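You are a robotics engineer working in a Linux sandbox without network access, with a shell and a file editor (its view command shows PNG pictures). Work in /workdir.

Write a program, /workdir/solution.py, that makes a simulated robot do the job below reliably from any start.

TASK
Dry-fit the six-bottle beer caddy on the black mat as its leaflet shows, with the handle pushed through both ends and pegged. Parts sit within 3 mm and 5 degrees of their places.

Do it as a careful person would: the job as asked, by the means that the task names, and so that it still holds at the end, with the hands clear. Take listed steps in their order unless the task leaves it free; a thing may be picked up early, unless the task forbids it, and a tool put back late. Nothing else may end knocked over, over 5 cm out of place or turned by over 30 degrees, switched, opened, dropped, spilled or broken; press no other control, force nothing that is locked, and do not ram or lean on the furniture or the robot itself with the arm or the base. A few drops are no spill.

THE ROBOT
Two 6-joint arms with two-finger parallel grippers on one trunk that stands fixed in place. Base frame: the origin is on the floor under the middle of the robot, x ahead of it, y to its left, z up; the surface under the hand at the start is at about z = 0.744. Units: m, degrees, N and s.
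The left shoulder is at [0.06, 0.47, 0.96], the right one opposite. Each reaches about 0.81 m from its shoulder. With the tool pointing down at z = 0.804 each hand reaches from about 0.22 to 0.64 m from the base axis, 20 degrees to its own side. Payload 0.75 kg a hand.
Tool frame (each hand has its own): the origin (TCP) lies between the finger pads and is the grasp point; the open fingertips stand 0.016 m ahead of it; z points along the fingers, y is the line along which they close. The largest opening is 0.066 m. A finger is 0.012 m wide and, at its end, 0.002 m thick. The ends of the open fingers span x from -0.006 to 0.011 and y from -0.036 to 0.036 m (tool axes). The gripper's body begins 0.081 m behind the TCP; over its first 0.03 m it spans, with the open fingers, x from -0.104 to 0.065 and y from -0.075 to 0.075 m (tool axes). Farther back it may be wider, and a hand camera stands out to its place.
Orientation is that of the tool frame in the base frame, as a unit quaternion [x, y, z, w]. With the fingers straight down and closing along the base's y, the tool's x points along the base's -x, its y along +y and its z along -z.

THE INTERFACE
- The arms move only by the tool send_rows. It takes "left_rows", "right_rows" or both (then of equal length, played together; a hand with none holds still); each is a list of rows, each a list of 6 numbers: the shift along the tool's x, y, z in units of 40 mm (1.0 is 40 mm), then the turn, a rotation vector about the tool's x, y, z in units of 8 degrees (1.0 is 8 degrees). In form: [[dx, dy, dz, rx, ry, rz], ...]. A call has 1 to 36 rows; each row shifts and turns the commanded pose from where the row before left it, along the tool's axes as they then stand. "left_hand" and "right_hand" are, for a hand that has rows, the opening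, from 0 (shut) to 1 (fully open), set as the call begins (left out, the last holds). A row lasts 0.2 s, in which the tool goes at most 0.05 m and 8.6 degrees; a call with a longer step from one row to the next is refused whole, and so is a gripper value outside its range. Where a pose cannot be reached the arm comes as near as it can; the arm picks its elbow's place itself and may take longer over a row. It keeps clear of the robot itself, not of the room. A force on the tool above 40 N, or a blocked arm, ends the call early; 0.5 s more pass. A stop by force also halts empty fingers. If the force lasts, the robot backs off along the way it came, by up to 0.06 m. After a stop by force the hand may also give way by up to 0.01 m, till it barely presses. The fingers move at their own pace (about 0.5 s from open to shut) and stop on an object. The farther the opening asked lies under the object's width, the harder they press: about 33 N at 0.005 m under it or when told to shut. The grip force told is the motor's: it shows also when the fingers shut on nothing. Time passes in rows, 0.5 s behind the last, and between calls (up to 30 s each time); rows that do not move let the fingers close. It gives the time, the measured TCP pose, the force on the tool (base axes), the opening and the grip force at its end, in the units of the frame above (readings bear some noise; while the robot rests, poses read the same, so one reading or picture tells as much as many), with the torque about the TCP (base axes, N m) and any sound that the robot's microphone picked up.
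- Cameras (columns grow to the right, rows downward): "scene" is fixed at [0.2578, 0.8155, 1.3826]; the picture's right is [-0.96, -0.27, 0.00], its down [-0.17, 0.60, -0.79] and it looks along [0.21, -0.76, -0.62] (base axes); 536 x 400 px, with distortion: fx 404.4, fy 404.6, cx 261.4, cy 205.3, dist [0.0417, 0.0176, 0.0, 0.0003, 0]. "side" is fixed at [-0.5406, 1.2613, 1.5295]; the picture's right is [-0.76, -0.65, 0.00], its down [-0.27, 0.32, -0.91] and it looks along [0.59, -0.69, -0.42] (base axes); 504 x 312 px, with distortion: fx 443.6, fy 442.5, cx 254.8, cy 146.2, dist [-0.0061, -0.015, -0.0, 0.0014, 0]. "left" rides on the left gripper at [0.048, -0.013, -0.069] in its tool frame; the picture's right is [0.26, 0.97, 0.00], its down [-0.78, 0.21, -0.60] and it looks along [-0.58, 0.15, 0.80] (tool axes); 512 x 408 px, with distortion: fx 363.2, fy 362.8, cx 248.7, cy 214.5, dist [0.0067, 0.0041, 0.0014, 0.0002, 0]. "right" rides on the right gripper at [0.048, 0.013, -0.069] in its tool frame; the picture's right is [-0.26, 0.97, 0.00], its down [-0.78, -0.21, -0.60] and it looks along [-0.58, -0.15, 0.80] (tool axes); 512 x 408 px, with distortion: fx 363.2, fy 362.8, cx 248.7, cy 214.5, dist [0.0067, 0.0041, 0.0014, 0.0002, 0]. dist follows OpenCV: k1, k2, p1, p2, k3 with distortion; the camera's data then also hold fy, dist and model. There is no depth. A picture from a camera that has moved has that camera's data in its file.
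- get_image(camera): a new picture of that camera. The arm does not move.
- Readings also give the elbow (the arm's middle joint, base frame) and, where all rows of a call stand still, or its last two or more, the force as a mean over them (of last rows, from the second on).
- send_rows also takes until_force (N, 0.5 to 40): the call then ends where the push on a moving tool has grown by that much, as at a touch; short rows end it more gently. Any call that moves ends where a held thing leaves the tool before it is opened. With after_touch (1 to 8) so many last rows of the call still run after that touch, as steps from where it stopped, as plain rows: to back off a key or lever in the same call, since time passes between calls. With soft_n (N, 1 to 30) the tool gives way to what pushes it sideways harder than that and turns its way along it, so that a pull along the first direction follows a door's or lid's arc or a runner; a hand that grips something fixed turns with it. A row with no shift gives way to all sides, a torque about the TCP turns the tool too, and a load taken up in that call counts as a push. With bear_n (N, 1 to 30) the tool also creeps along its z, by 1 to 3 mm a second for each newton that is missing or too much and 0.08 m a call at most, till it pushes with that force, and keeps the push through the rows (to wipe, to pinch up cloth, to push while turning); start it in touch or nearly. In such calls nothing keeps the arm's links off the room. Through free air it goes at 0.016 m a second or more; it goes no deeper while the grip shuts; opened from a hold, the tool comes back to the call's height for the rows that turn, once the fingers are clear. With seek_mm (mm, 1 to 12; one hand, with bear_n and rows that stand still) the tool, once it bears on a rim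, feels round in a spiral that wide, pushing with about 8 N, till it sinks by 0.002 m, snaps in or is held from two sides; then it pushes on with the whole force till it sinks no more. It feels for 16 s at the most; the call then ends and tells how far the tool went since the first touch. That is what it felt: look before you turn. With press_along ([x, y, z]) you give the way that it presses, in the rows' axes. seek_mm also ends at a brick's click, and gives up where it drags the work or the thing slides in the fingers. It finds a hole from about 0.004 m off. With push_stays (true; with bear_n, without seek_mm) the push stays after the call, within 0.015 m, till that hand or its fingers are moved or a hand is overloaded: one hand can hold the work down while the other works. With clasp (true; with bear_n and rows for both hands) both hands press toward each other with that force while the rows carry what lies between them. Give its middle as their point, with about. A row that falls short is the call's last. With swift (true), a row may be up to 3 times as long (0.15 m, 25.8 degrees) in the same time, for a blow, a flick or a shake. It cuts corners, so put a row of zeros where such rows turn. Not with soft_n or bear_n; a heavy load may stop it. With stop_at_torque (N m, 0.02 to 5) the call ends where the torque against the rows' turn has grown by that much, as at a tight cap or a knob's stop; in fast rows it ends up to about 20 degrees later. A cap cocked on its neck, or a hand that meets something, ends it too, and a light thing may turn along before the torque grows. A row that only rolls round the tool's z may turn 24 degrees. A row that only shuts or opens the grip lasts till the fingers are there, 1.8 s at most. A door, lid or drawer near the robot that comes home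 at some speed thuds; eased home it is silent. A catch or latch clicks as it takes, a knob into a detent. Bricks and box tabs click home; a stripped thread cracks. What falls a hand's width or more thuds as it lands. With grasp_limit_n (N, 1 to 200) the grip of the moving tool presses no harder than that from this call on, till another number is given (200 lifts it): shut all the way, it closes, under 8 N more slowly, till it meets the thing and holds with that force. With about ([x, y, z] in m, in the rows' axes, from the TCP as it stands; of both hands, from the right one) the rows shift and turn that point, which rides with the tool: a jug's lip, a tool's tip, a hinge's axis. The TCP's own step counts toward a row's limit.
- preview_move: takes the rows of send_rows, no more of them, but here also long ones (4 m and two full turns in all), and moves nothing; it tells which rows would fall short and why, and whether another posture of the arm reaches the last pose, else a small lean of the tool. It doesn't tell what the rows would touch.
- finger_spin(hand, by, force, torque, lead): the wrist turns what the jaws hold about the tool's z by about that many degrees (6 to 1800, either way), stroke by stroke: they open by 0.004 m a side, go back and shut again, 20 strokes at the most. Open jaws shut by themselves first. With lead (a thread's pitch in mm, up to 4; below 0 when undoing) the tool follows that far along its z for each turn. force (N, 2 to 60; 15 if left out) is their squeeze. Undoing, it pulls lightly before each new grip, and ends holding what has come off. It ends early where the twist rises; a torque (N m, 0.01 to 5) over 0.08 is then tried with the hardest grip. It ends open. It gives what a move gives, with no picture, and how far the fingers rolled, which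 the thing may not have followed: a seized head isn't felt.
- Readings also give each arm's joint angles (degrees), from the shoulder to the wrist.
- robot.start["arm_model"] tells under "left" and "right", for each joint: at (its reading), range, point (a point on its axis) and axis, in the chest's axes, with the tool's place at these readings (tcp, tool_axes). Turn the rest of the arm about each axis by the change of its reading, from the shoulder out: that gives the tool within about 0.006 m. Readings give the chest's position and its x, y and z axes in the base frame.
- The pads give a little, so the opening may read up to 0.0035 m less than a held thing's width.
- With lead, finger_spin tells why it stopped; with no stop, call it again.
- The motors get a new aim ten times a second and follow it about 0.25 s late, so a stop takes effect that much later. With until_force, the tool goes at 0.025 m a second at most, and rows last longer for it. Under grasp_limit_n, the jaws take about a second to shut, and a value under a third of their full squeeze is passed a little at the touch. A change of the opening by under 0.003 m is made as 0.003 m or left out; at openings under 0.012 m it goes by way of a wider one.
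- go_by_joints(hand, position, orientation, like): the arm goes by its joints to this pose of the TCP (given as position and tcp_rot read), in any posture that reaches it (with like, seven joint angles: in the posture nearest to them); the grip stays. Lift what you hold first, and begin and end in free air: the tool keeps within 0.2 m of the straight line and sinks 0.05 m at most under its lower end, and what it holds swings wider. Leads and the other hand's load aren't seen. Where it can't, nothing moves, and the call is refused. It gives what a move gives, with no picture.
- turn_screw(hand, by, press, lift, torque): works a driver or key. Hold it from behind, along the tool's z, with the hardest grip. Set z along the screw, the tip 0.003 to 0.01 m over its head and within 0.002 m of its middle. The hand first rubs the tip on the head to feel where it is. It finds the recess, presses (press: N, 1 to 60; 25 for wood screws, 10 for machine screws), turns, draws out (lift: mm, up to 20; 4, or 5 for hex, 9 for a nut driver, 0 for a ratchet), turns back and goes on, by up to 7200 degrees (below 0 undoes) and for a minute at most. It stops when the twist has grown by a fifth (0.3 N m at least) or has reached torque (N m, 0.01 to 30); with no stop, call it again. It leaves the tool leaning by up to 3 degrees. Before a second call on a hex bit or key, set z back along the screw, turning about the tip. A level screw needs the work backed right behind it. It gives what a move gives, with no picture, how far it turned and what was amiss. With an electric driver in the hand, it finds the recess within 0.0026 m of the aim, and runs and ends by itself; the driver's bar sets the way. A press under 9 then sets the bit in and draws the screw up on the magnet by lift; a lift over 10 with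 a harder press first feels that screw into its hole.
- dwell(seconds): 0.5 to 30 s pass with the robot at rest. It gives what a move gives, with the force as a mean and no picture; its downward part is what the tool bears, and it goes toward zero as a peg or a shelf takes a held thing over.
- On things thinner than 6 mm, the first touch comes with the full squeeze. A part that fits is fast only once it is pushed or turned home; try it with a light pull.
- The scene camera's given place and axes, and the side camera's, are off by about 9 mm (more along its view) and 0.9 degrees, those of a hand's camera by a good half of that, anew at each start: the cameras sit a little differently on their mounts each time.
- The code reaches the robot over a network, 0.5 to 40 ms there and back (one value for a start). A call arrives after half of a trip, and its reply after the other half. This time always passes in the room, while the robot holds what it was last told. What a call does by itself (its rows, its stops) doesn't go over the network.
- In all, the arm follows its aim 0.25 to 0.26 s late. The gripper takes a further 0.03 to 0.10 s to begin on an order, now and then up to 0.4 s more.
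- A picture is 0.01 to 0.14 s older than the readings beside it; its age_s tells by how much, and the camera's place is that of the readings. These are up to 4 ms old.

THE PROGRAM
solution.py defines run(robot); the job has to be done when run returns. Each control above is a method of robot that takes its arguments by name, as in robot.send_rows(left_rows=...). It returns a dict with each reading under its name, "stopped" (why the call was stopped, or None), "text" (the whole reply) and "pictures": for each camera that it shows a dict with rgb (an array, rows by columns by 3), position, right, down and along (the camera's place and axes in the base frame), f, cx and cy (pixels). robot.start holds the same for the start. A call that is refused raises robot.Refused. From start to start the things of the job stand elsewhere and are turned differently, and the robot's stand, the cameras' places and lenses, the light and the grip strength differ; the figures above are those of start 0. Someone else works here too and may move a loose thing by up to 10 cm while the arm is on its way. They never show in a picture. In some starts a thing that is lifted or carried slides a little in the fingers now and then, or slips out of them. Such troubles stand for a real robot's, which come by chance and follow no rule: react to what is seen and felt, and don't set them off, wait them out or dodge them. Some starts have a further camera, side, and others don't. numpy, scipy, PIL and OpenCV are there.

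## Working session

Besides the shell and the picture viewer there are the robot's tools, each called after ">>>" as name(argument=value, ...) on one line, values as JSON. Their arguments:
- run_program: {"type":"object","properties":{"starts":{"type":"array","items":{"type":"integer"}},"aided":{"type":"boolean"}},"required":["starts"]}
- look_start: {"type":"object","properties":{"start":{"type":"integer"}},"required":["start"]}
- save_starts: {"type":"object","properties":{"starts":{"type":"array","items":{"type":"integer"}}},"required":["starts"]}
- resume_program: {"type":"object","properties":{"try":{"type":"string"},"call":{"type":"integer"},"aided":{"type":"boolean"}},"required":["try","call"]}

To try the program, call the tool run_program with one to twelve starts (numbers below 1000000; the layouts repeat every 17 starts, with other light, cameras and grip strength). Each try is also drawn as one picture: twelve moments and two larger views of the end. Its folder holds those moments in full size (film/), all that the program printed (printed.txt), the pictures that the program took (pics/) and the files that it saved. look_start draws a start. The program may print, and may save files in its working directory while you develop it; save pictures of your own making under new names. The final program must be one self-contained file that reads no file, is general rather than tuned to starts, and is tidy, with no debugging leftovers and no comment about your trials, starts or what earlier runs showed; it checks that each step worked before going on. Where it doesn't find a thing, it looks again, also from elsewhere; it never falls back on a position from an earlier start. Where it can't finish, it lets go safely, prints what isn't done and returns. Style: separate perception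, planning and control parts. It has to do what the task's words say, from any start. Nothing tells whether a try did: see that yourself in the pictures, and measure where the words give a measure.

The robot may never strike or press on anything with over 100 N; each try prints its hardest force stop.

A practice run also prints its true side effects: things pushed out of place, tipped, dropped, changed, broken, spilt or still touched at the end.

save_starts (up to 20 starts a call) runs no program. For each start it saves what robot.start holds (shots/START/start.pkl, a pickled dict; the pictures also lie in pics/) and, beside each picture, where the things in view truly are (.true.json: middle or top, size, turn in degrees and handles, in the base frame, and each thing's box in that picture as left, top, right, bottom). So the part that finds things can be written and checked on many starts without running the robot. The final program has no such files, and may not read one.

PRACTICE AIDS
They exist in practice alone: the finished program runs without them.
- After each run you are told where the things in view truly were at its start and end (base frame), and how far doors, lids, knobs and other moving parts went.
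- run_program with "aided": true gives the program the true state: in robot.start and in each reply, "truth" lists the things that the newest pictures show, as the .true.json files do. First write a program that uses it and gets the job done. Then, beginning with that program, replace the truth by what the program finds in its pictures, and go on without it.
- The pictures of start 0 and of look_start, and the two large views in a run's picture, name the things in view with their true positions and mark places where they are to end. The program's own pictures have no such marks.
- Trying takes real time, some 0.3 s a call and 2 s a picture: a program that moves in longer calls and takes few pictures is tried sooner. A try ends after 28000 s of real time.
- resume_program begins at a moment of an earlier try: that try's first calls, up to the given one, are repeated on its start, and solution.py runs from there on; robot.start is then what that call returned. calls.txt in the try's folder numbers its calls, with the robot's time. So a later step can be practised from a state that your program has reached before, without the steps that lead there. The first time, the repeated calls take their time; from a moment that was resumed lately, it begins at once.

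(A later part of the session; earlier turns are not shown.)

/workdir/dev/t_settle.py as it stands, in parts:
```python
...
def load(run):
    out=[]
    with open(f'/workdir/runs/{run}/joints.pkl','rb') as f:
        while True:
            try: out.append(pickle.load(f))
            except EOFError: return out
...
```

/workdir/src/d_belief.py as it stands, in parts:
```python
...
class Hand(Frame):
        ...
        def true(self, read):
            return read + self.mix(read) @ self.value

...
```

```bash
cd /workdir && sed -n 1,40p src/bb_robot.py; cat dev/lib.py | head -30; for s in 25 28; do python3 - <<EOF
import json,glob
for f in glob.glob('/workdir/shots/$s/pics/*scene*.true.json'):
    d=json.load(open(f))
    for t in (d if isinstance(d,list) else d.get('things',[])):
        if 'peg' in json.dumps(t)[:60]: print($s,json.dumps(t)[:300])
EOF
done
```

```text
# ---------------------------------------------------------------- the robot

FULL_OPEN, EMPTY = 66 * MM, 1.2 * MM
FULL_SQUEEZE = 200
PAD = np.array([3.5, 0, 11]) * MM  # the middle of the patch with which the fingers hold, in the tool's axes
FINGER_ROOTS = {side: Boxes.spanning((-30, 28, *sorted([side * 4, side * 27]), -72, -36)) for side in (1, -1)}


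def finger_shape(side):
    """One finger, with the inner edge of its tip at y = 0."""
    def flanks(z):
        return -1.3 - 0.38 * (16 - z), 8.55 + 0.185 * (16 - z)

    def faces(x, z):
        return side * 0.1085 * (16 - z), side * (1.15 + 0.438 * (16 - z) + 0.18 * (x - 3.2))

    def section(x0, x1, z):
        return [(x, faces(x, z)[k], z) for x, k in ((x0, 0), (x1, 0), (x1, 1), (x0, 1))]

    apex, root = -1.6, -36
    (a0, b0), (a1, b1), (a2, b2) = flanks(16), flanks(apex), flanks(root)
    levels = [16, 11, 5, -3, -17, root]
    slices = [(*flanks(z0), *sorted([faces(0, z1)[0], faces(flanks(z0)[1], z0)[1]]), z0, z1)
              for z1, z0 in zip(levels, levels[1:])]
    shape = Shape([Taper(section(a0, b0, 16), section(a1, b1, apex)),
                   Taper(section(a1, 2, apex), section(a2, a2 + 2 - a1, root)),
                   Taper(section(2, b1, apex), section(b2 + 2 - b1, b2, root))],
                  boxes=Boxes.join([Boxes.spanning(*slices), FINGER_ROOTS[side]]))
    z = shape.edges[:, :2, 2]
    outer = (np.ptp(z, axis=1) > MM) | (z[:, 0] > 0.01)
    shape.edges, shape.soft = shape.edges[outer], shape.soft[outer]
    return shape


FINGERS = {side: finger_shape(side) for side in (1, -1)}


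class Linkage:
import time,sys,json,glob,pickle,os
for f in sorted(glob.glob('/workdir/src/*.py')): exec(compile(open(f).read(),f,'exec'))
np.set_printoptions(precision=3,suppress=True,linewidth=170)
def loaddata(f):
    f=f[:-4] if f.endswith('.png') else f
    d=json.load(open(f+'.json'));d['rgb']=cv2.imread(f+'.png')[...,::-1].copy();return d
def draw(pic,st,wt=None,s=1):
    im=cv2.resize(pic.rgb[...,::-1].astype(np.uint8),None,fx=s,fy=s,interpolation=cv2.INTER_CUBIC)
    for i in range(len(st.pixel)):
        t=st.normal[i,::-1]*[1,-1]*st.length[i]*0.3;c=(0,255,0) if wt is None or wt[i]>0.3 else (255,0,255)
        a,b=[tuple(np.round((((st.pixel[i]+k*t)+0.5)*s-0.5)*16).astype(int)) for k in(1,-1)]
        cv2.line(im,a,b,c,1,cv2.LINE_AA,4)
    return im
def wire(im,pic,cam,boxes,col=(0,255,255),s=1):
    C=np.array(np.meshgrid([-1,1],[-1,1],[-1,1],indexing='ij')).reshape(3,-1).T
    for T,h in zip(boxes.poses,boxes.halves):
        P=apply(T,C*h)
        for i in range(8):
            for b in (1,2,4):
                if i&b: continue
                L=local(cam,np.linspace(P[i],P[i|b],30));L=L[(L[:,2]>0.02)&(np.abs(L[:,:2]).max(1)<1.2*L[:,2])]
                if len(L)>1: cv2.polylines(im,[np.round((pic.project(L)+.5)*s*16-8).astype(np.int32)],False,col,1,cv2.LINE_AA,4)
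    return im
def sheet(ims,cols,out):
    H=max(i.shape[0] for i in ims);W=max(i.shape[1] for i in ims);c=np.zeros((-(-len(ims)//cols)*H,cols*W,3),np.uint8)
    for k,i in enumerate(ims): c[k//cols*H:k//cols*H+i.shape[0],k%cols*W:k%cols*W+i.shape[1]]=i
    cv2.imwrite(out,c)
def over(S,s=1,label=''):
    W=S.world;st=S.stretches(W.present()+list(W.hands.values()));im=draw(S.picture,st,None,s)
    cv2.putText(im,label,(4,20),0,.6,(0,255,255),2);return im
25 {"name": "handle peg", "centre": [0.465, 0.165, 0.765], "size": [0.015, 0.015, 0.052], "yaw": -91.0, "tilt": 28, "foot_top_z": [0.738, 0.791], "box": [234, 234, 244, 244]}
25 {"name": "handle peg", "centre": [0.594, 0.372, 0.77], "size": [0.015, 0.015, 0.052], "yaw": 114.0, "tilt": 0, "foot_top_z": [0.744, 0.796], "box": [120, 275, 132, 297]}
28 {"name": "handle peg", "centre": [0.6, 0.2, 0.77], "size": [0.015, 0.015, 0.052], "yaw": -99.0, "tilt": 0, "foot_top_z": [0.744, 0.796], "box": [190, 256, 197, 269]}
28 {"name": "handle peg", "centre": [0.477, 0.065, 0.765], "size": [0.015, 0.015, 0.052], "yaw": -130.0, "tilt": 28, "foot_top_z": [0.737, 0.793], "box": [255, 238, 263, 244]}
```

```bash
cd /workdir && ls && wc -l src/*.py && cat dev/cfg && ls runs | tail -8
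```

```text
build.py
dev
grid.py
mont.py
pics
runs
shots
sol_dev_028.py
solution.py
src
src_bak_ctx10
src_bak_ctx6
src_bak_ctx7
src_bak_ctx8
src_bak_ctx9
start0
up.py
v
   123 src/a_math.py
   234 src/b_shape.py
   113 src/bb_robot.py
   131 src/bc_kit.py
   184 src/c_view.py
   325 src/d_belief.py
   294 src/e_track.py
   194 src/f_find.py
   142 src/g_space.py
   272 src/h_fit.py
   295 src/i_grip.py
   133 src/j_look.py
   165 src/k_drive.py
   146 src/l_crew.py
   326 src/m_work.py
   175 src/n_job.py
  3252 total
dict()
025_start2
026_start2
027_start44
028_start44
029_start102
029_start111
029_start113
029_start115
```

```bash
cd /workdir && cat src/h_fit.py
```

```text
# ---------------------------------------------------------------- planning: how each part goes in

def offset(point, place, turn=(0, 0, 0)):
    """A turn (degrees) about a point of a part, and then a shift (both mm)."""
    return moved(about(np.array(point) * MM, rot(np.array(turn) * DEG)), np.array(place) * MM)


def misfit(world, part, place, point=(0, 0, 0)):
    """The step from a place to a part, taken at a point of the part, and the twin of the part that is nearest."""
    errors = inv(world.floor.pose @ place) @ part.pose @ part.kind.twins
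    nearest = np.argmin(norm(rotvec(errors)))
    return np.r_[apply(errors[nearest], point) - point, rotvec(errors[nearest])], part.kind.twins[nearest]


class Stage:
    """One stroke of a fitting: the part's poses, as offsets from its seat, on the way into one support."""

    def __init__(self, mate, tolerance, path, slack, way=-EZ, play=4):
        """tolerance: of the first pose, or None where the joint guides; slack, play: how far (mm) the stroke may end short, aside."""
        self.mate, self.tolerance, self.path, self.way = mate, tolerance, path, way
        self.slack, self.play = slack * MM, play * MM


class Fitting:
    """One manner of putting a part into its place."""

    begun = False  # it begins with the part in a joint
    halfway = False  # it ends before the part is in its place
    leeway = np.inf  # how far the first support may stand from its own place
    care = 0.6  # how much a steady arm matters
    squeeze = FULL_SQUEEZE

    def __init__(self, world, place, mates, entry, stages, cost=0.0, shun=np.zeros_like):
        """mates: (support, point of the joint in the seated part's axes); stages: a function of the wiggle (mm);
        shun: the cost of holding the part, as a function of where (mm) along it."""
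        self.world, self.place, self.entry, self.stages, self.cost, self.shun = world, place, entry, stages, cost, shun
        self.mates = [(support, np.array(point) * MM) for support, point in mates]

    def sockets(self):
        """Where the joints are as the supports stand, in the axes of the place."""
        return np.array([local(self.world.floor.pose @ self.place, apply(support.pose @ inv(support.place) @ self.place, point))
                         for support, point in self.mates])

    def charge(self, grips):
        return self.cost + self.shun(grips[..., 0, 3] / MM)

    def span(self):
        return norm(np.diff(self.sockets(), axis=0)[0])

    def seat(self, mate=0):
        """The part's pose when it sits in its supports as these stand."""
        points, sockets = np.array([point for _, point in self.mates]), self.sockets()
        turn = rot(np.cross(unit(points[-1] - points[0]), unit(sockets[-1] - sockets[0])))
        return self.world.floor.pose @ self.place @ frame(turn, sockets[mate] - turn @ points[mate])

    def outline(self):
        """The part's poses from the entry on, without the wiggles."""
        poses = [self.entry]
        for pose in (pose for stage in self.stages(0) for pose in (stage.path[0], stage.path[-1])):
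            count = int(norm(gap(poses[-1], pose) / spread(35, 15)) + 0.9)
            poses += [blend(poses[-1], pose, (k + 1) / count) for k in range(count)]
        return self.seat() @ np.array([*poses[:-1], pose])

    def way_to(self, pose):
        """The outline from the entry to a pose that lies about on it, and how far off that is (1 is just tolerable)."""
        outline = self.outline()
        distances = [norm(gap(each, pose) / spread(30, 25)) for each in outline]
        return np.array([*outline[:max(np.argmin(distances), 1)], pose]), min(distances)


def panel_fittings(world, place):
    tip = (0, 0, -16)

    def stages(wiggle):
        lean = (2.5, 0, 0)
        strokes = [(0, 0, 21), (0, 0, 14.5), (0, wiggle, 13.5), (0, -wiggle, 12.5), (0, 0, 9)]
        path = [offset(tip, stroke, lean) for stroke in strokes]
        return [Stage(0, spread((1, 0.35, 2), (1, 1, 0.3)), path, 4),
                Stage(0, None, [path[-1], offset(tip, (0, 0, 6)), offset(tip, (0, 0, -2))], 4)]

    return [Fitting(world, place, [(world.floor, tip)], offset(tip, (0, 0, 45)), stages)]


def long_divider_fittings(world, place):
    """It passes between the end panels askew, and may lean toward the robot until it stands in the groove."""
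    foot = (0, 0, 0)

    def fitting(lean, skew_):
        def pose(across, up, turn=0):
            dip = 105 * abs(np.sin(turn * DEG)) * np.sin(lean * DEG)
            return offset(foot, (0, across, up + dip), (lean, 0, 0)) @ frame(rz(turn * DEG))

        def stages(wiggle):
            path = [pose(0, 12, skew_ / 5), pose(0, 11), pose(0, 4.5), pose(wiggle, 3.5), pose(-wiggle, 2.5), pose(0, 0)]
            return [Stage(0, spread((0.6, 0.5, 2), (2, 0.4, 0.4)), path, 5)]

        return Fitting(world, place, [(world.floor, foot)], pose(0, 25, skew_), stages, lean / 10)

    return [fitting(lean, skew_) for lean in (0, 8, 14, 19, 24) for skew_ in (42, -42)]


def short_divider_fittings(world, place):
    """First its notch takes the long divider's edge, and lower down it has to find the long divider's notch."""
    top = (0, 0, 70)

    def stages(wiggle):
        first = [(0, 0, 75), (0, 0, 69), (wiggle / 2, 0, 68), (-wiggle / 2, 0, 67), (0, 0, 66), (0, 0, 62)]
        second = [(0, 0, 39), (0, 0, 33.5), (0, wiggle, 32.5), (0, -wiggle, 31.5), (0, 0, 30.5), (0, 0, 27)]
        first, second = ([offset(top, stroke) for stroke in strokes] for strokes in (first, second))
        return [Stage(0, spread((0.8, 0.8, 2), 0.7), first, 4), Stage(1, spread((1, 0.6, 2), 0.8), second, 4),
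                Stage(1, None, [second[-1], offset(top, (0, 0, -1))], 3.5)]

    return [Fitting(world, place, [(world.fitted(LONG)[0], top), (world.floor, top)], offset(top, (0, 0, 100)), stages)]


def panel_mates(world, place, end, height):
    """The joints with both end panels, the one at the given end first."""
    panels = sorted(world.fitted(PANEL), key=lambda panel: -end * panel.place[0, 3])
    return [(panel, (side * MORTISE, 0, height - place[2, 3] / MM)) for panel, side in zip(panels, (end, -end))]


def away_from(end):
    return lambda x: 0.5 * (end * x > 10)


def spanning(end, height, along, first, second, across=0):
    """The offset of a part between the panels whose ends are so much (mm) above the height."""
    return offset((0, 0, 0), (along, across, height + (first + second) / 2), (0, end * (first - second) / (2 * MORTISE) / -DEG, 0))


def slat_fittings(world, place):
    """One shoulder goes in first and leans its panel outward as far as the other needs room. The slat is then drawn back,
    and its tenons are laid against the posts, which lead them into the slots. Where the hand cannot follow, it slides down."""
    lift, outward = 118 - place[2, 3] / MM, np.sign(place[1, 3])

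    def fitting(end, drop):
        def stages(wiggle):
            spare = made.span() / MM - 2 * MORTISE
            ahead, back = 0.5 + wiggle - spare, -1.5 - spare
            strokes = [(min(-5, ahead), -0.3, 5, 14), (min(-5, ahead), -0.3, -10, 6), (ahead, 0, -10, 5), (ahead, 0, -10, -6),
                       (back, wiggle, -11, -8), (back, wiggle, -21, -17), (back, wiggle * 0.8, -26, -21)]
            path = [spanning(end, lift, end * along, first, second, outward * across) for along, across, first, second in strokes]
            seated = shift(x=-end * spare / 2 * MM, z=(drop - 1) * MM)
            lowering = [Stage(0, None, [path[-1], seated], 4)] if drop < lift - 26 else []
            return [Stage(0, spread((0.7, 0.7, 2), (1, 0.5, 0.25)), path, 4), *lowering]

        made = Fitting(world, place, panel_mates(world, place, end, 100), spanning(end, lift, 0, 25, 30), stages, drop / 15,
                       away_from(end))
        return made

    return [fitting(end, drop) for end in (1, -1) for drop in (*range(0, int(lift) - 30, 22), lift - 26)]


def rail_fittings(world, place):
    def fitting(end):
        def stages(wiggle):
            first = [(0, 4, 17), (0, -1.5, 12), (wiggle, -2.5, 11), (-wiggle, -3.5, 10), (0, -7, 6)]
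            second = [(0, -7, 5), (0, -8, -1.5), (wiggle, -9, -2.5), (-wiggle, -9, -3.5), (0, -11, -9), (0, -16, -16)]
            return [Stage(mate, spread((0.35, 0.8, 2), (1, 0.5, 0.25)),
                          [spanning(end, 15, end * along, a, b) for along, a, b in strokes], 4)
                    for mate, strokes in enumerate((first, second))]

        return Fitting(world, place, panel_mates(world, place, end, 105), spanning(end, 15, 0, 25, 35), stages, shun=away_from(end))

    return [fitting(end) for end in (1, -1)]


def rosette(radius, count):
    """Points (mm) whose joining lines criss-cross a disc near its middle, each with the share of the way."""
    angles = np.arange(count + 1) * 157 * DEG
    return np.c_[radius * np.cos(angles), radius * np.sin(angles), np.linspace(0, 1, count + 1)]


class Threading(Fitting):
    """The handle on its way through both panels, with one end ahead. Its poses are told by where (mm) that tip has reached."""

    SEATED, BALANCED = 147.3, 147.3 - MORTISE
    care = 1.2

    def __init__(self, world, place, end, reached, stages, shun):
        first, second = panel_mates(world, place, -end, 216.1)
        self.end, self.reached = end, reached
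        super().__init__(world, place, [first, (world.floor, (0, 0, 0)), second], self.pose(reached), stages, shun=shun)

    def pose(self, reached, across=0, up=0):
        """Once it is well through the first hole, the tip moves aside by a swing about that."""
        end, along = self.end, self.end * (reached - self.SEATED)
        if reached < 0:
            return offset((0, 0, 0), (along, across, up + 0.75))
        return offset((-end * MORTISE - along, 0, 0), (along, 0, 0.75), end * np.array([0, -up, across]) / (reached + MORTISE) / DEG)

    def through(self, mate, face, wiggle):
        """The tip feels for the hole in a panel's face, which leans away from it as far as it can, and goes through."""
        depth = np.clip(11 - self.end * (self.sockets()[mate] - self.mates[mate][1])[0] / MM, 6, 13)
        feeling = [self.pose(face + depth * share, across, up) for across, up, share in rosette(wiggle, 22)]
        path = [self.pose(face - 6), *feeling, self.pose(face + depth)]
        return [Stage(mate, spread((2.5, 0.35, 0.35), 0.6), path, depth - 3, self.end * EX), *self.onward(mate, (face + 6, face + 17), 6)]

    def onward(self, mate, stops, slack):
        return [Stage(mate, None, [self.pose(a), self.pose(b)], slack, self.end * EX, 9) for a, b in zip(stops, stops[1:])]


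class FirstHole(Threading):
    """The handle is pushed through one panel until it balances there."""

    halfway = True

    def __init__(self, world, place, end):
        def stages(wiggle):
            return [*self.through(0, -118, wiggle), *self.onward(0, (-99, -70, -20), 9), *self.onward(0, (-20, self.BALANCED), 5)]

        super().__init__(world, place, end, -150, stages, lambda x: np.abs(x) / 100)


class SecondHole(Threading):
    """Held lightly near its tip, so that it does not bind, the handle is led through the other panel and set in the middle."""

    begun, squeeze = True, 3

    def __init__(self, world, place, along):
        def stages(wiggle):
            centring = Stage(1, spread((0.8, 3, 3), 3), [self.pose(self.SEATED)] * 2, 2.5, end * EX, 6)
            return [*self.through(2, 106, wiggle), *self.onward(2, (125, 142), 6), centring] if self.reached < 122 else [centring]

        end = -1 if along > 0 else 1
        super().__init__(world, place, end, self.SEATED - abs(along), stages, lambda x: np.abs(end * x - 78) / 12)

    def charge(self, grips):
        """The hand's own camera should face the tip."""
        return super().charge(grips) + 0.5 * (1 + self.end * grips[..., 0, 0])


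def threaded(world):
    """Whether the handle is well on its way through the panels."""
    return np.all(np.abs(misfit(world, *world.parts(HANDLE), *HANDLE.places)[0]) < spread((160, 25, 25), 15))


def handle_fittings(world, place):
    if threaded(world):
        return [SecondHole(world, place, misfit(world, *world.parts(HANDLE), place)[0][0] / MM)]
    return [FirstHole(world, place, end) for end in (1, -1)]


def peg_fittings(world, place):
    """The peg is tilted, so that the rim of its pin dips into the bore as it is drawn across the handle. Set upright, it
    draws the handle to where its head clears the panel."""
    tip, panel = (0, 0, -26), min(world.fitted(PANEL), key=lambda each: norm(each.place[:3, 3] - place[:3, 3]))
    outward = np.sign(place[0, 3])

    def fitting(side, drop):
        def stages(wiggle):
            strokes = [(0, wiggle, 30, 15), (0, wiggle, 24.5, 15), (0, -1, 23.5, 15), (wiggle - 1, -1.5, 23, 15),
                       (1 - wiggle, -1.5, 22.5, 15), (0, -1, 22, 12), (0, 0, 21, 5), (0, 0, 18, 0)]
            path = [offset(tip, (along, side * across, up), (side * tilt, 0, 0)) for along, across, up, tilt in strokes]
            beside = [offset(tip, (outward, 0, up)) for up in (17, 10)]
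            return [Stage(0, spread((0.3, 0.5, 1), (2, 1.5, 30)), path, 5), Stage(1, None, [path[-1], *beside], 3),
                    Stage(2, None, [beside[-1], shift(z=drop * MM)], 4)]

        mates = [(support, tip) for support in (world.fitted(HANDLE)[0], panel, world.floor)]
        made = Fitting(world, place, mates, offset(tip, (0, 0, 55), (side * 15, 0, 0)), stages, drop / 10)
        made.leeway, made.care = 4.5 * MM, 1.5
        return made

    return [fitting(side, drop) for side in (1, -1) for drop in (1, 6, 10)]


# The leaflet's steps after the floor: a kind, its fittings, and which of its places are filled, the far ones first.
STEPS = [(PANEL, panel_fittings, (0, 1)), (LONG, long_divider_fittings, (0,)), (SHORT, short_divider_fittings, (0, 1)),
         (PALE, slat_fittings, (0, 1)), (RED, slat_fittings, (0, 1)), (PALE, slat_fittings, (2, 3)),
         (RAIL, rail_fittings, (0, 1)), (HANDLE, handle_fittings, (0,)), (PEG, peg_fittings, (0, 1))]
```

```bash
cd /workdir && cat src/m_work.py
```

```text
# ---------------------------------------------------------------- control: taking, handing over and fitting a part

class Handling:
    """Brings one part into one place."""

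    SLIDE = spread((0.7, 0.2, 0.7), (0.4, 1.2, 0.4))  # how a part may shift between the pads when it is pushed

    def __init__(self, crew, part):
        self.crew, self.world, self.part, self.planner = crew, crew.world, part, Planner(crew.world, part)

    @property
    def pads(self):
        return self.part.parent.pose @ frame(place=PAD)

    def look(self, hand):
        return self.crew.look(hand.name, self.part)

    def way_off(self, hand, grip, width):
        """A straight way of the fingers off the part, as tool poses in its axes, and how wide they can open on it."""
        pose, others = self.part.pose, [Space.arm_of(self.world.other(hand), margin=0)]
        lines, _ = self.planner.exits(self.planner.space(hand, width, others), (pose @ grip)[None], grip[None], Planner.GRACE)
        tools = np.array([pose @ grip, *lines[0]])
        widths = width + np.array([0, 6, 12, 20]) * MM
        room = np.array([(self.planner.space(hand, each, others).clearance(hand.linkage.joints(tools), 8 * MM).min(),
                          hand.linkage.hand(each + SPARE).at(tools).clearance(self.part.boxes, 3 * MM).min()) for each in widths])
        return inv(pose) @ lines[0], widths[np.all(room >= room[0] - 0.5 * MM, 1)][-1] + SPARE

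    def approach(self, hold):
        """Brings the open hand before the part and looks. Gives the way in, or None if the part is not where that led."""
        part, hand = self.part, hold.hand
        line, opening = self.way_off(hand, hold.grip, hold.width)
        aim = part.pose @ hold.grip
        q = hand.linkage.joints(part.pose @ line[-1])
        wide = self.crew.space(hand, FULL_OPEN, []).clearance(q) > 15 * MM
        self.crew.go(hand, q, FULL_OPEN if wide else opening, np.array([aim, part.pose @ line[1]]))
        part.trust = np.minimum(part.trust, 0.5)
        self.look(hand)
        if part.trust[0] < 0.5 or part.sureness < 0:
            raise Trouble(f"the {part.kind.name} is not where it was")
        space = self.planner.space(hand, hold.width)
        free = space.reach(part.pose @ np.array([hold.grip, *line]), MM)[1] > -2 * Planner.GRACE
        return (line, opening) if free and norm(gap(aim, part.pose @ hold.grip) / spread(20, 15)) < 1 else None

    def take(self, hold):
        """Shuts a hand on the part, wherever that rests or is held. Tells whether the plan still held."""
        part, hand, drive = self.part, hold.hand, self.crew.drives[hold.hand]
        way = self.approach(hold)
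        if way is None:
            return False
        line, opening = way
        tools = part.pose @ line
        try:
            drive.glide(tools[-2::-1], 12 * MM, opening)
            at = part.pose @ hold.grip @ frame(place=PAD)
            if Question(self.world, part, (hand, at, spread(1.0, 1.5))).doubt() > 1:
                self.look(hand)
            drive.glide([part.pose @ hold.grip], 5 * MM)
            drive.settle(part.pose @ hold.grip, at, spread((1.5, 1, 1), 1.5), 2)
            drive.clasp(hold.fitting.squeeze if hold.fitting else FULL_SQUEEZE)
            if not max(hold.width - 4.5 * MM, EMPTY) < hand.opening < hold.width + 2.5 * MM:
                raise Trouble(f"the fingers missed the {part.kind.name}")
        except Trouble:
            part.trust[:] = 0
            drive.grip(opening)
            drive.glide(tools[1:], 12 * MM)
            raise
        part.attach(hand)
        part.disturb(spread((0.5, 4, 0.5), (3, 0.7, 3)), self.pads)
        misses = gap(np.eye(4), inv(self.pads) @ hand.pose @ inv(hold.grip) @ inv(part.pose) @ self.pads)
        part.constrain(hand, self.pads, misses, spread((np.inf, 0.4, np.inf), (1, np.inf, 1)))
        return True

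    def pick(self, hold):
        if self.take(hold) and not self.planner.begun:
            self.crew.drives[hold.hand].glide(hold.way[-2::-1] @ inv(hold.way[-1]) @ hold.hand.pose, 10 * MM)
            self.part.disturb(self.SLIDE, self.pads)

    def carry(self, pose, further=()):
        hand = self.part.parent
        self.crew.go(hand, hand.linkage.joints(pose @ inv(self.part.value)), further=[each @ inv(self.part.value) for each in further])

    def leave(self, hand, width):
        """Opens the fingers and draws them off the part."""
        drive, (line, opening) = self.crew.drives[hand], self.way_off(hand, inv(self.part.pose) @ hand.pose, width)
        drive.grip(opening)
        if hand.opening < opening - 2 * MM:  # the fingers are wedged in a gap
            drive.grip(hand.opening - 3.2 * MM)
        drive.glide(self.part.pose @ line[:3], 12 * MM)

    def hand_over(self, giver, taker):
        self.carry(taker.pose, [taker.pose])
        if self.take(taker):
            self.leave(giver.hand, giver.width)
            self.part.disturb(self.SLIDE, self.pads)

    def release(self):
        """Leaves the part loose where it is; it may tip a little."""
        hand = self.part.parent
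        self.part.attach(self.world.bench)
        self.leave(hand, hand.opening + 2 * MM)
        self.part.trust[:] = 0
        self.part.disturb(spread((1.5, 1, 2), (1, 3.5, 1.5)))

    def put_down(self):
        if not (self.part.kind is HANDLE and threaded(self.world)):
            pose = self.planner.resting_place()
            self.carry(moved(pose, 0.06 * EZ))
            self.move([moved(pose, -2 * MM * EZ)], 5 * MM, free=False)
        self.release()

    def move(self, poses, pace, free=True):
        self.crew.drives[self.part.parent].glide(np.array(poses) @ inv(self.part.value), pace, free=free)
        self.swivel()

    def swivel(self):
        """A part that is held lightly while it is in a joint turns between the pads as the joint leads it."""
        if self.planner.begun:
            fitting = self.planner.fittings[0]
            support, point = fitting.mates[0]
            joint = fitting.seat() @ frame(place=point)
            self.part.disturb(spread((1, 0.2, 0.3), (0.3, 1.5, 1.5)), frame(self.part.pose[:3, :3], self.pads[:3, 3]))
            misses = np.r_[local(self.part.pose, joint[:3, 3]) + 0.4 * MM * EZ, np.zeros(3)]
            self.part.constrain(support, joint, misses, spread((np.inf, 0.6, 0.6), np.inf))

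    def question(self, fitting, stage):
        support, point = fitting.mates[stage.mate]
        at, ignored = fitting.seat(stage.mate) @ frame(place=point), np.full(3, np.inf)
        return Question(self.world, self.part, (support, at, np.r_[stage.tolerance[:3], ignored]),
                        (self.world.floor, at, np.r_[ignored, stage.tolerance[3:]]))

    def watch(self, fitting, stage, used):
        """Brings the idle hand's camera to where it will see the start of a stage best, out of the part's way."""
        hand, grip = self.part.parent, inv(self.part.value)
        room = self.crew.sweep(hand, np.array([hand.pose, *fitting.outline() @ grip]))
        with supposing(self.world, hand, hand.linkage.joints(fitting.seat(stage.mate) @ stage.path[0] @ grip)):
            q = self.crew.post(self.world.other(hand), self.question(fitting, stage), room, used)
        self.crew.stand(self.world.other(hand), q)

    def sight(self, fitting, stage):
        """Looks, if need be from several sides, until the part and the caddy are both plainly seen."""
        part, watcher, used = self.part, self.world.other(self.part.parent), []
        part.trust[:] = 0
        for _ in range(4):
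            self.watch(fitting, stage, used)
            sighting = self.look(watcher)
            if min(sighting.evidence[part].support[0], sighting.total(self.world.family(self.world.floor)).support[0]) > 0.3:
                for eye in (watcher, part.parent):
                    if part.sureness < 1:
                        self.look(eye)
                if part.sureness >= 1:
                    return
            used.append(sighting.camera.pose[:3, 3])
            part.disturb(self.SLIDE * 3, self.pads)
        raise Trouble(f"the {part.kind.name} or the caddy is not seen where it should be")

    def line_up(self, fitting, stage):
        """Brings the part to the start of a stage, as exactly as that needs."""
        hand, watcher = self.part.parent, self.world.other(self.part.parent)
        self.sight(fitting, stage)
        if not np.isfinite(self.planner.present_cost([fitting], np.eye(4)[None], 3 * Planner.GRACE)[0]):
            raise Trouble(f"the {self.part.kind.name} has shifted too far in the fingers")
        if norm(fitting.sockets()[0] - fitting.mates[0][1]) > fitting.leeway:
            raise Trouble(f"the {fitting.mates[0][0].kind.name} has shifted")
        self.move([fitting.seat(stage.mate) @ stage.path[0]], 8 * MM)
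        for eye in (watcher, hand):
            if self.question(fitting, stage).doubt() > 1:
                self.look(eye)
        if self.part.sureness < 1 or self.question(fitting, stage).doubt() > 1.7:
            with suppress(NoWay):
                self.watch(fitting, stage, [self.world.cameras[watcher.name].pose[:3, 3]])
            self.look(watcher)
        for again in (True, True, False):
            at, before = self.question(fitting, stage).terms[0][1], hand.pose
            self.crew.drives[hand].settle(fitting.seat(stage.mate) @ stage.path[0] @ inv(self.part.value), at, stage.tolerance * 1.2)
            self.swivel()
            if not again or norm(apply(hand.pose @ inv(before), at[:3, 3]) - at[:3, 3]) < 1.5 * MM:
                return
            self.look(watcher)

    def remainder(self, fitting, stage):
        """Looks how far the part has stayed short of the end of a stage, and how far it has gone astray."""
        self.part.disturb(self.SLIDE, self.pads)
        self.jostle()
        sighting = self.look(self.world.other(self.part.parent))
        if sighting.total(self.world.family(self.world.floor)).support[0] < 0.15:
            raise Trouble("the caddy has been pushed out of place")
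        points = np.clip(local(stage.path[-1], np.array([point for _, point in fitting.mates])), self.part.shape.low, self.part.shape.high)
        misses = apply(stage.path[-1], points) - local(fitting.seat(stage.mate), apply(self.part.pose, points))
        return np.max(misses @ stage.way), norm(np.cross(misses, stage.way)).max()

    def stroke(self, fitting, stage):
        """Moves the part along a stage's path, and presses on where the joint guides it. Tells whether it got there."""
        guided, drive = stage.tolerance is None, self.crew.drives[self.part.parent]
        self.move(fitting.seat(stage.mate) @ np.array(stage.path[1:]), 6 * MM if guided else 2 * MM, free=False)
        short, astray = self.remainder(fitting, stage)
        for limit in np.array([14, 9, 5] * guided) * MM:
            if stage.slack < abs(short) < limit and astray < stage.play:
                push = fitting.seat(stage.mate)[:3, :3] @ stage.way * np.clip(short, -5 * MM, 5 * MM)
                drive.send([moved(drive.aim, push * share) for share in (0.5, 1, 1)])
                short, astray = self.remainder(fitting, stage)
        return short < max(stage.slack, 2 * MM) and astray < 1.5 * stage.play

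    def jostle(self):
        """Allows for what a touch may have done to the caddy."""
        self.world.floor.disturb(spread((0.3, 0.3, 0), (0, 0, 0.15)))
        for part in self.world.fitted():
            if part is not self.world.floor:
                part.disturb(spread((2.5 if part.kind in SLIDING else 0.1, 0.1, 0.1), (0.7 if part.kind is PANEL else 0.3, 0.05, 0.05)))
                if part is not self.part:
                    part.confine()

    def tip_up(self, hand, seat, width):
        """Leads a leaning part upright between the loosened fingers, until it stays so."""
        part, drive, beyond = self.part, self.crew.drives[hand], 0.0
        point = local(part.pose, apply(hand.pose, PAD)) * [1, 0, 1]
        for _ in range(6):
            lean = local(seat, apply(part.pose, point))[1]
            if abs(lean) < 3 * MM:
                return
            beyond -= np.sign(lean) * 2 * MM
            drive.grip(width + 7 * MM)
            drive.glide([moved(hand.pose, apply(seat, point + beyond * EY) - apply(hand.pose, PAD))], 3 * MM)
            drive.grip(width + 22 * MM)
            part.reset(seat, spread(0.5, (7, 0.3, 0.4)))
            self.look(self.world.other(hand))

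    def drag(self, hand, target):
        """Takes the floor by one end and brings that end to where it is in the target pose."""
        floor, drive = self.part, self.crew.drives[hand]
        holds = self.planner.holds(hand, self.planner.options(hand, floor.pose[None]))
        if not holds:
            return
        hold = min(holds.values(), key=lambda each: each.cost)
        end = apply(hold.grip, PAD)
        if norm((apply(floor.pose, end) - apply(target, end))[:2]) < 1.5 * MM:
            return
        if not self.take(hold):
            return
        along = np.sign(end[0]) * (apply(target, end) - apply(floor.pose, end * [-1.05, 1, 1]))
        turn = about(apply(floor.pose, end), rz(np.arctan2(along[1], along[0]) - heading(floor.pose)))
        height, tool = floor.pose[2, 3], moved(turn @ hand.pose, (apply(target, end) - apply(floor.pose, end)) * [1, 1, 0])
        drive.glide([moved(hand.pose, 5 * MM * EZ), moved(tool, 5 * MM * EZ)], 2 * MM, free=False)
        for _ in range(3):
            miss = (tool[:3, 3] - hand.pose[:3, 3]) * [1, 1, 0]
            if norm(miss) > 0.8 * MM:
                drive.send([moved(drive.aim, miss * share) for share in (0.5, 1, 1)])
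        drive.glide([tool], 2 * MM, free=False)
        floor.attach(self.world.bench)
        floor.reset(frame(rz(heading(floor.pose)), (*floor.pose[:2, 3], height)), spread((2, 2, 0.3), (0.1, 0.1, 1)))
        self.leave(hand, hold.width)
        self.crew.stand(hand, self.crew.post(hand, Question(self.world, floor, (self.world.mat, floor.pose, spread(1, 0.3)))))
        self.look(hand)

    def attempt(self, fitting, numbers, wiggle):
        """Lines the part up for some stages and goes through them, or else back to their start."""
        self.line_up(fitting, fitting.stages(wiggle)[numbers[0]])
        stages = [fitting.stages(wiggle)[number] for number in numbers]
        for done, stage in enumerate(stages):
            if not self.stroke(fitting, stage):
                starts = [fitting.seat(each.mate) @ each.path[0] for each in stages[done::-1]]
                self.move([*starts, moved(starts[-1], -4 * MM * fitting.seat()[:3, :3] @ stage.way)], 6 * MM, free=False)
                self.jostle()
                return False
        return True

    def insert(self, fitting):
        stages = fitting.stages(0)
        starts = [number for number, stage in enumerate(stages) if stage.tolerance is not None]
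        for numbers in map(range, starts, starts[1:] + [len(stages)]):
            if not any(self.attempt(fitting, numbers, wiggle) for wiggle in (2, 2.5, 3, 3.5)):
                raise Trouble(f"the {self.part.kind.name} does not go in")

    def back_out(self, fitting):
        self.move(fitting.way_to(self.part.pose)[0][-2::-1], 6 * MM, free=False)
        self.jostle()

    def leave_seated(self, hold):
        part, fitting = self.part, hold.fitting
        part.attach(self.world.floor)
        part.place, part.trust[:] = fitting.place, 0
        if part.kind is LONG:
            self.tip_up(hold.hand, fitting.seat(), hold.width)
        self.leave(hold.hand, hold.width)
        self.jostle()
        seat = fitting.seat() @ shift(x=local(fitting.seat(), part.pose[:3, 3])[0] * (part.kind in SLIDING))
        for pose in (seat, part.pose):  # it has slid home, or it has stuck
            part.reset(pose, spread((1.5 if part.kind in SLIDING else 0.5, 0.5, 0.5), (1.5, 0.3, 0.4)))
            if not self.look(self.world.other(hold.hand)).evidence[part].against:
                return
            part.trust[:] = 0
        part.reset(seat, spread((1, 1, 2), 1.5))

    def fit(self, hold):
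        part, fitting = self.part, hold.fitting
        part.relabel(inv(hold.twin))
        outline = fitting.outline()
        if fitting.begun:
            self.move(outline[:1], 6 * MM, free=False)
        else:
            self.carry(outline[0], outline[1::2])
        try:
            self.insert(fitting)
        except Trouble:
            if not (part.lost or fitting.begun):
                self.back_out(fitting)
            raise
        if fitting.halfway:
            self.release()
            self.look(self.world.other(hold.hand))
        else:
            self.leave_seated(hold)

    def run(self, fittings, place):
        for _ in range(14):
            holds = self.planner.plan(fittings(self.world, place))
            if self.part.parent is not holds[0].hand:
                self.pick(holds[0])
            elif len(holds) > 1:
                self.hand_over(*holds)
            else:
                self.fit(holds[0])
            if self.part.place is not None:
                return
        raise NoWay(f"no good grip was found on the {self.part.kind.name}")
```

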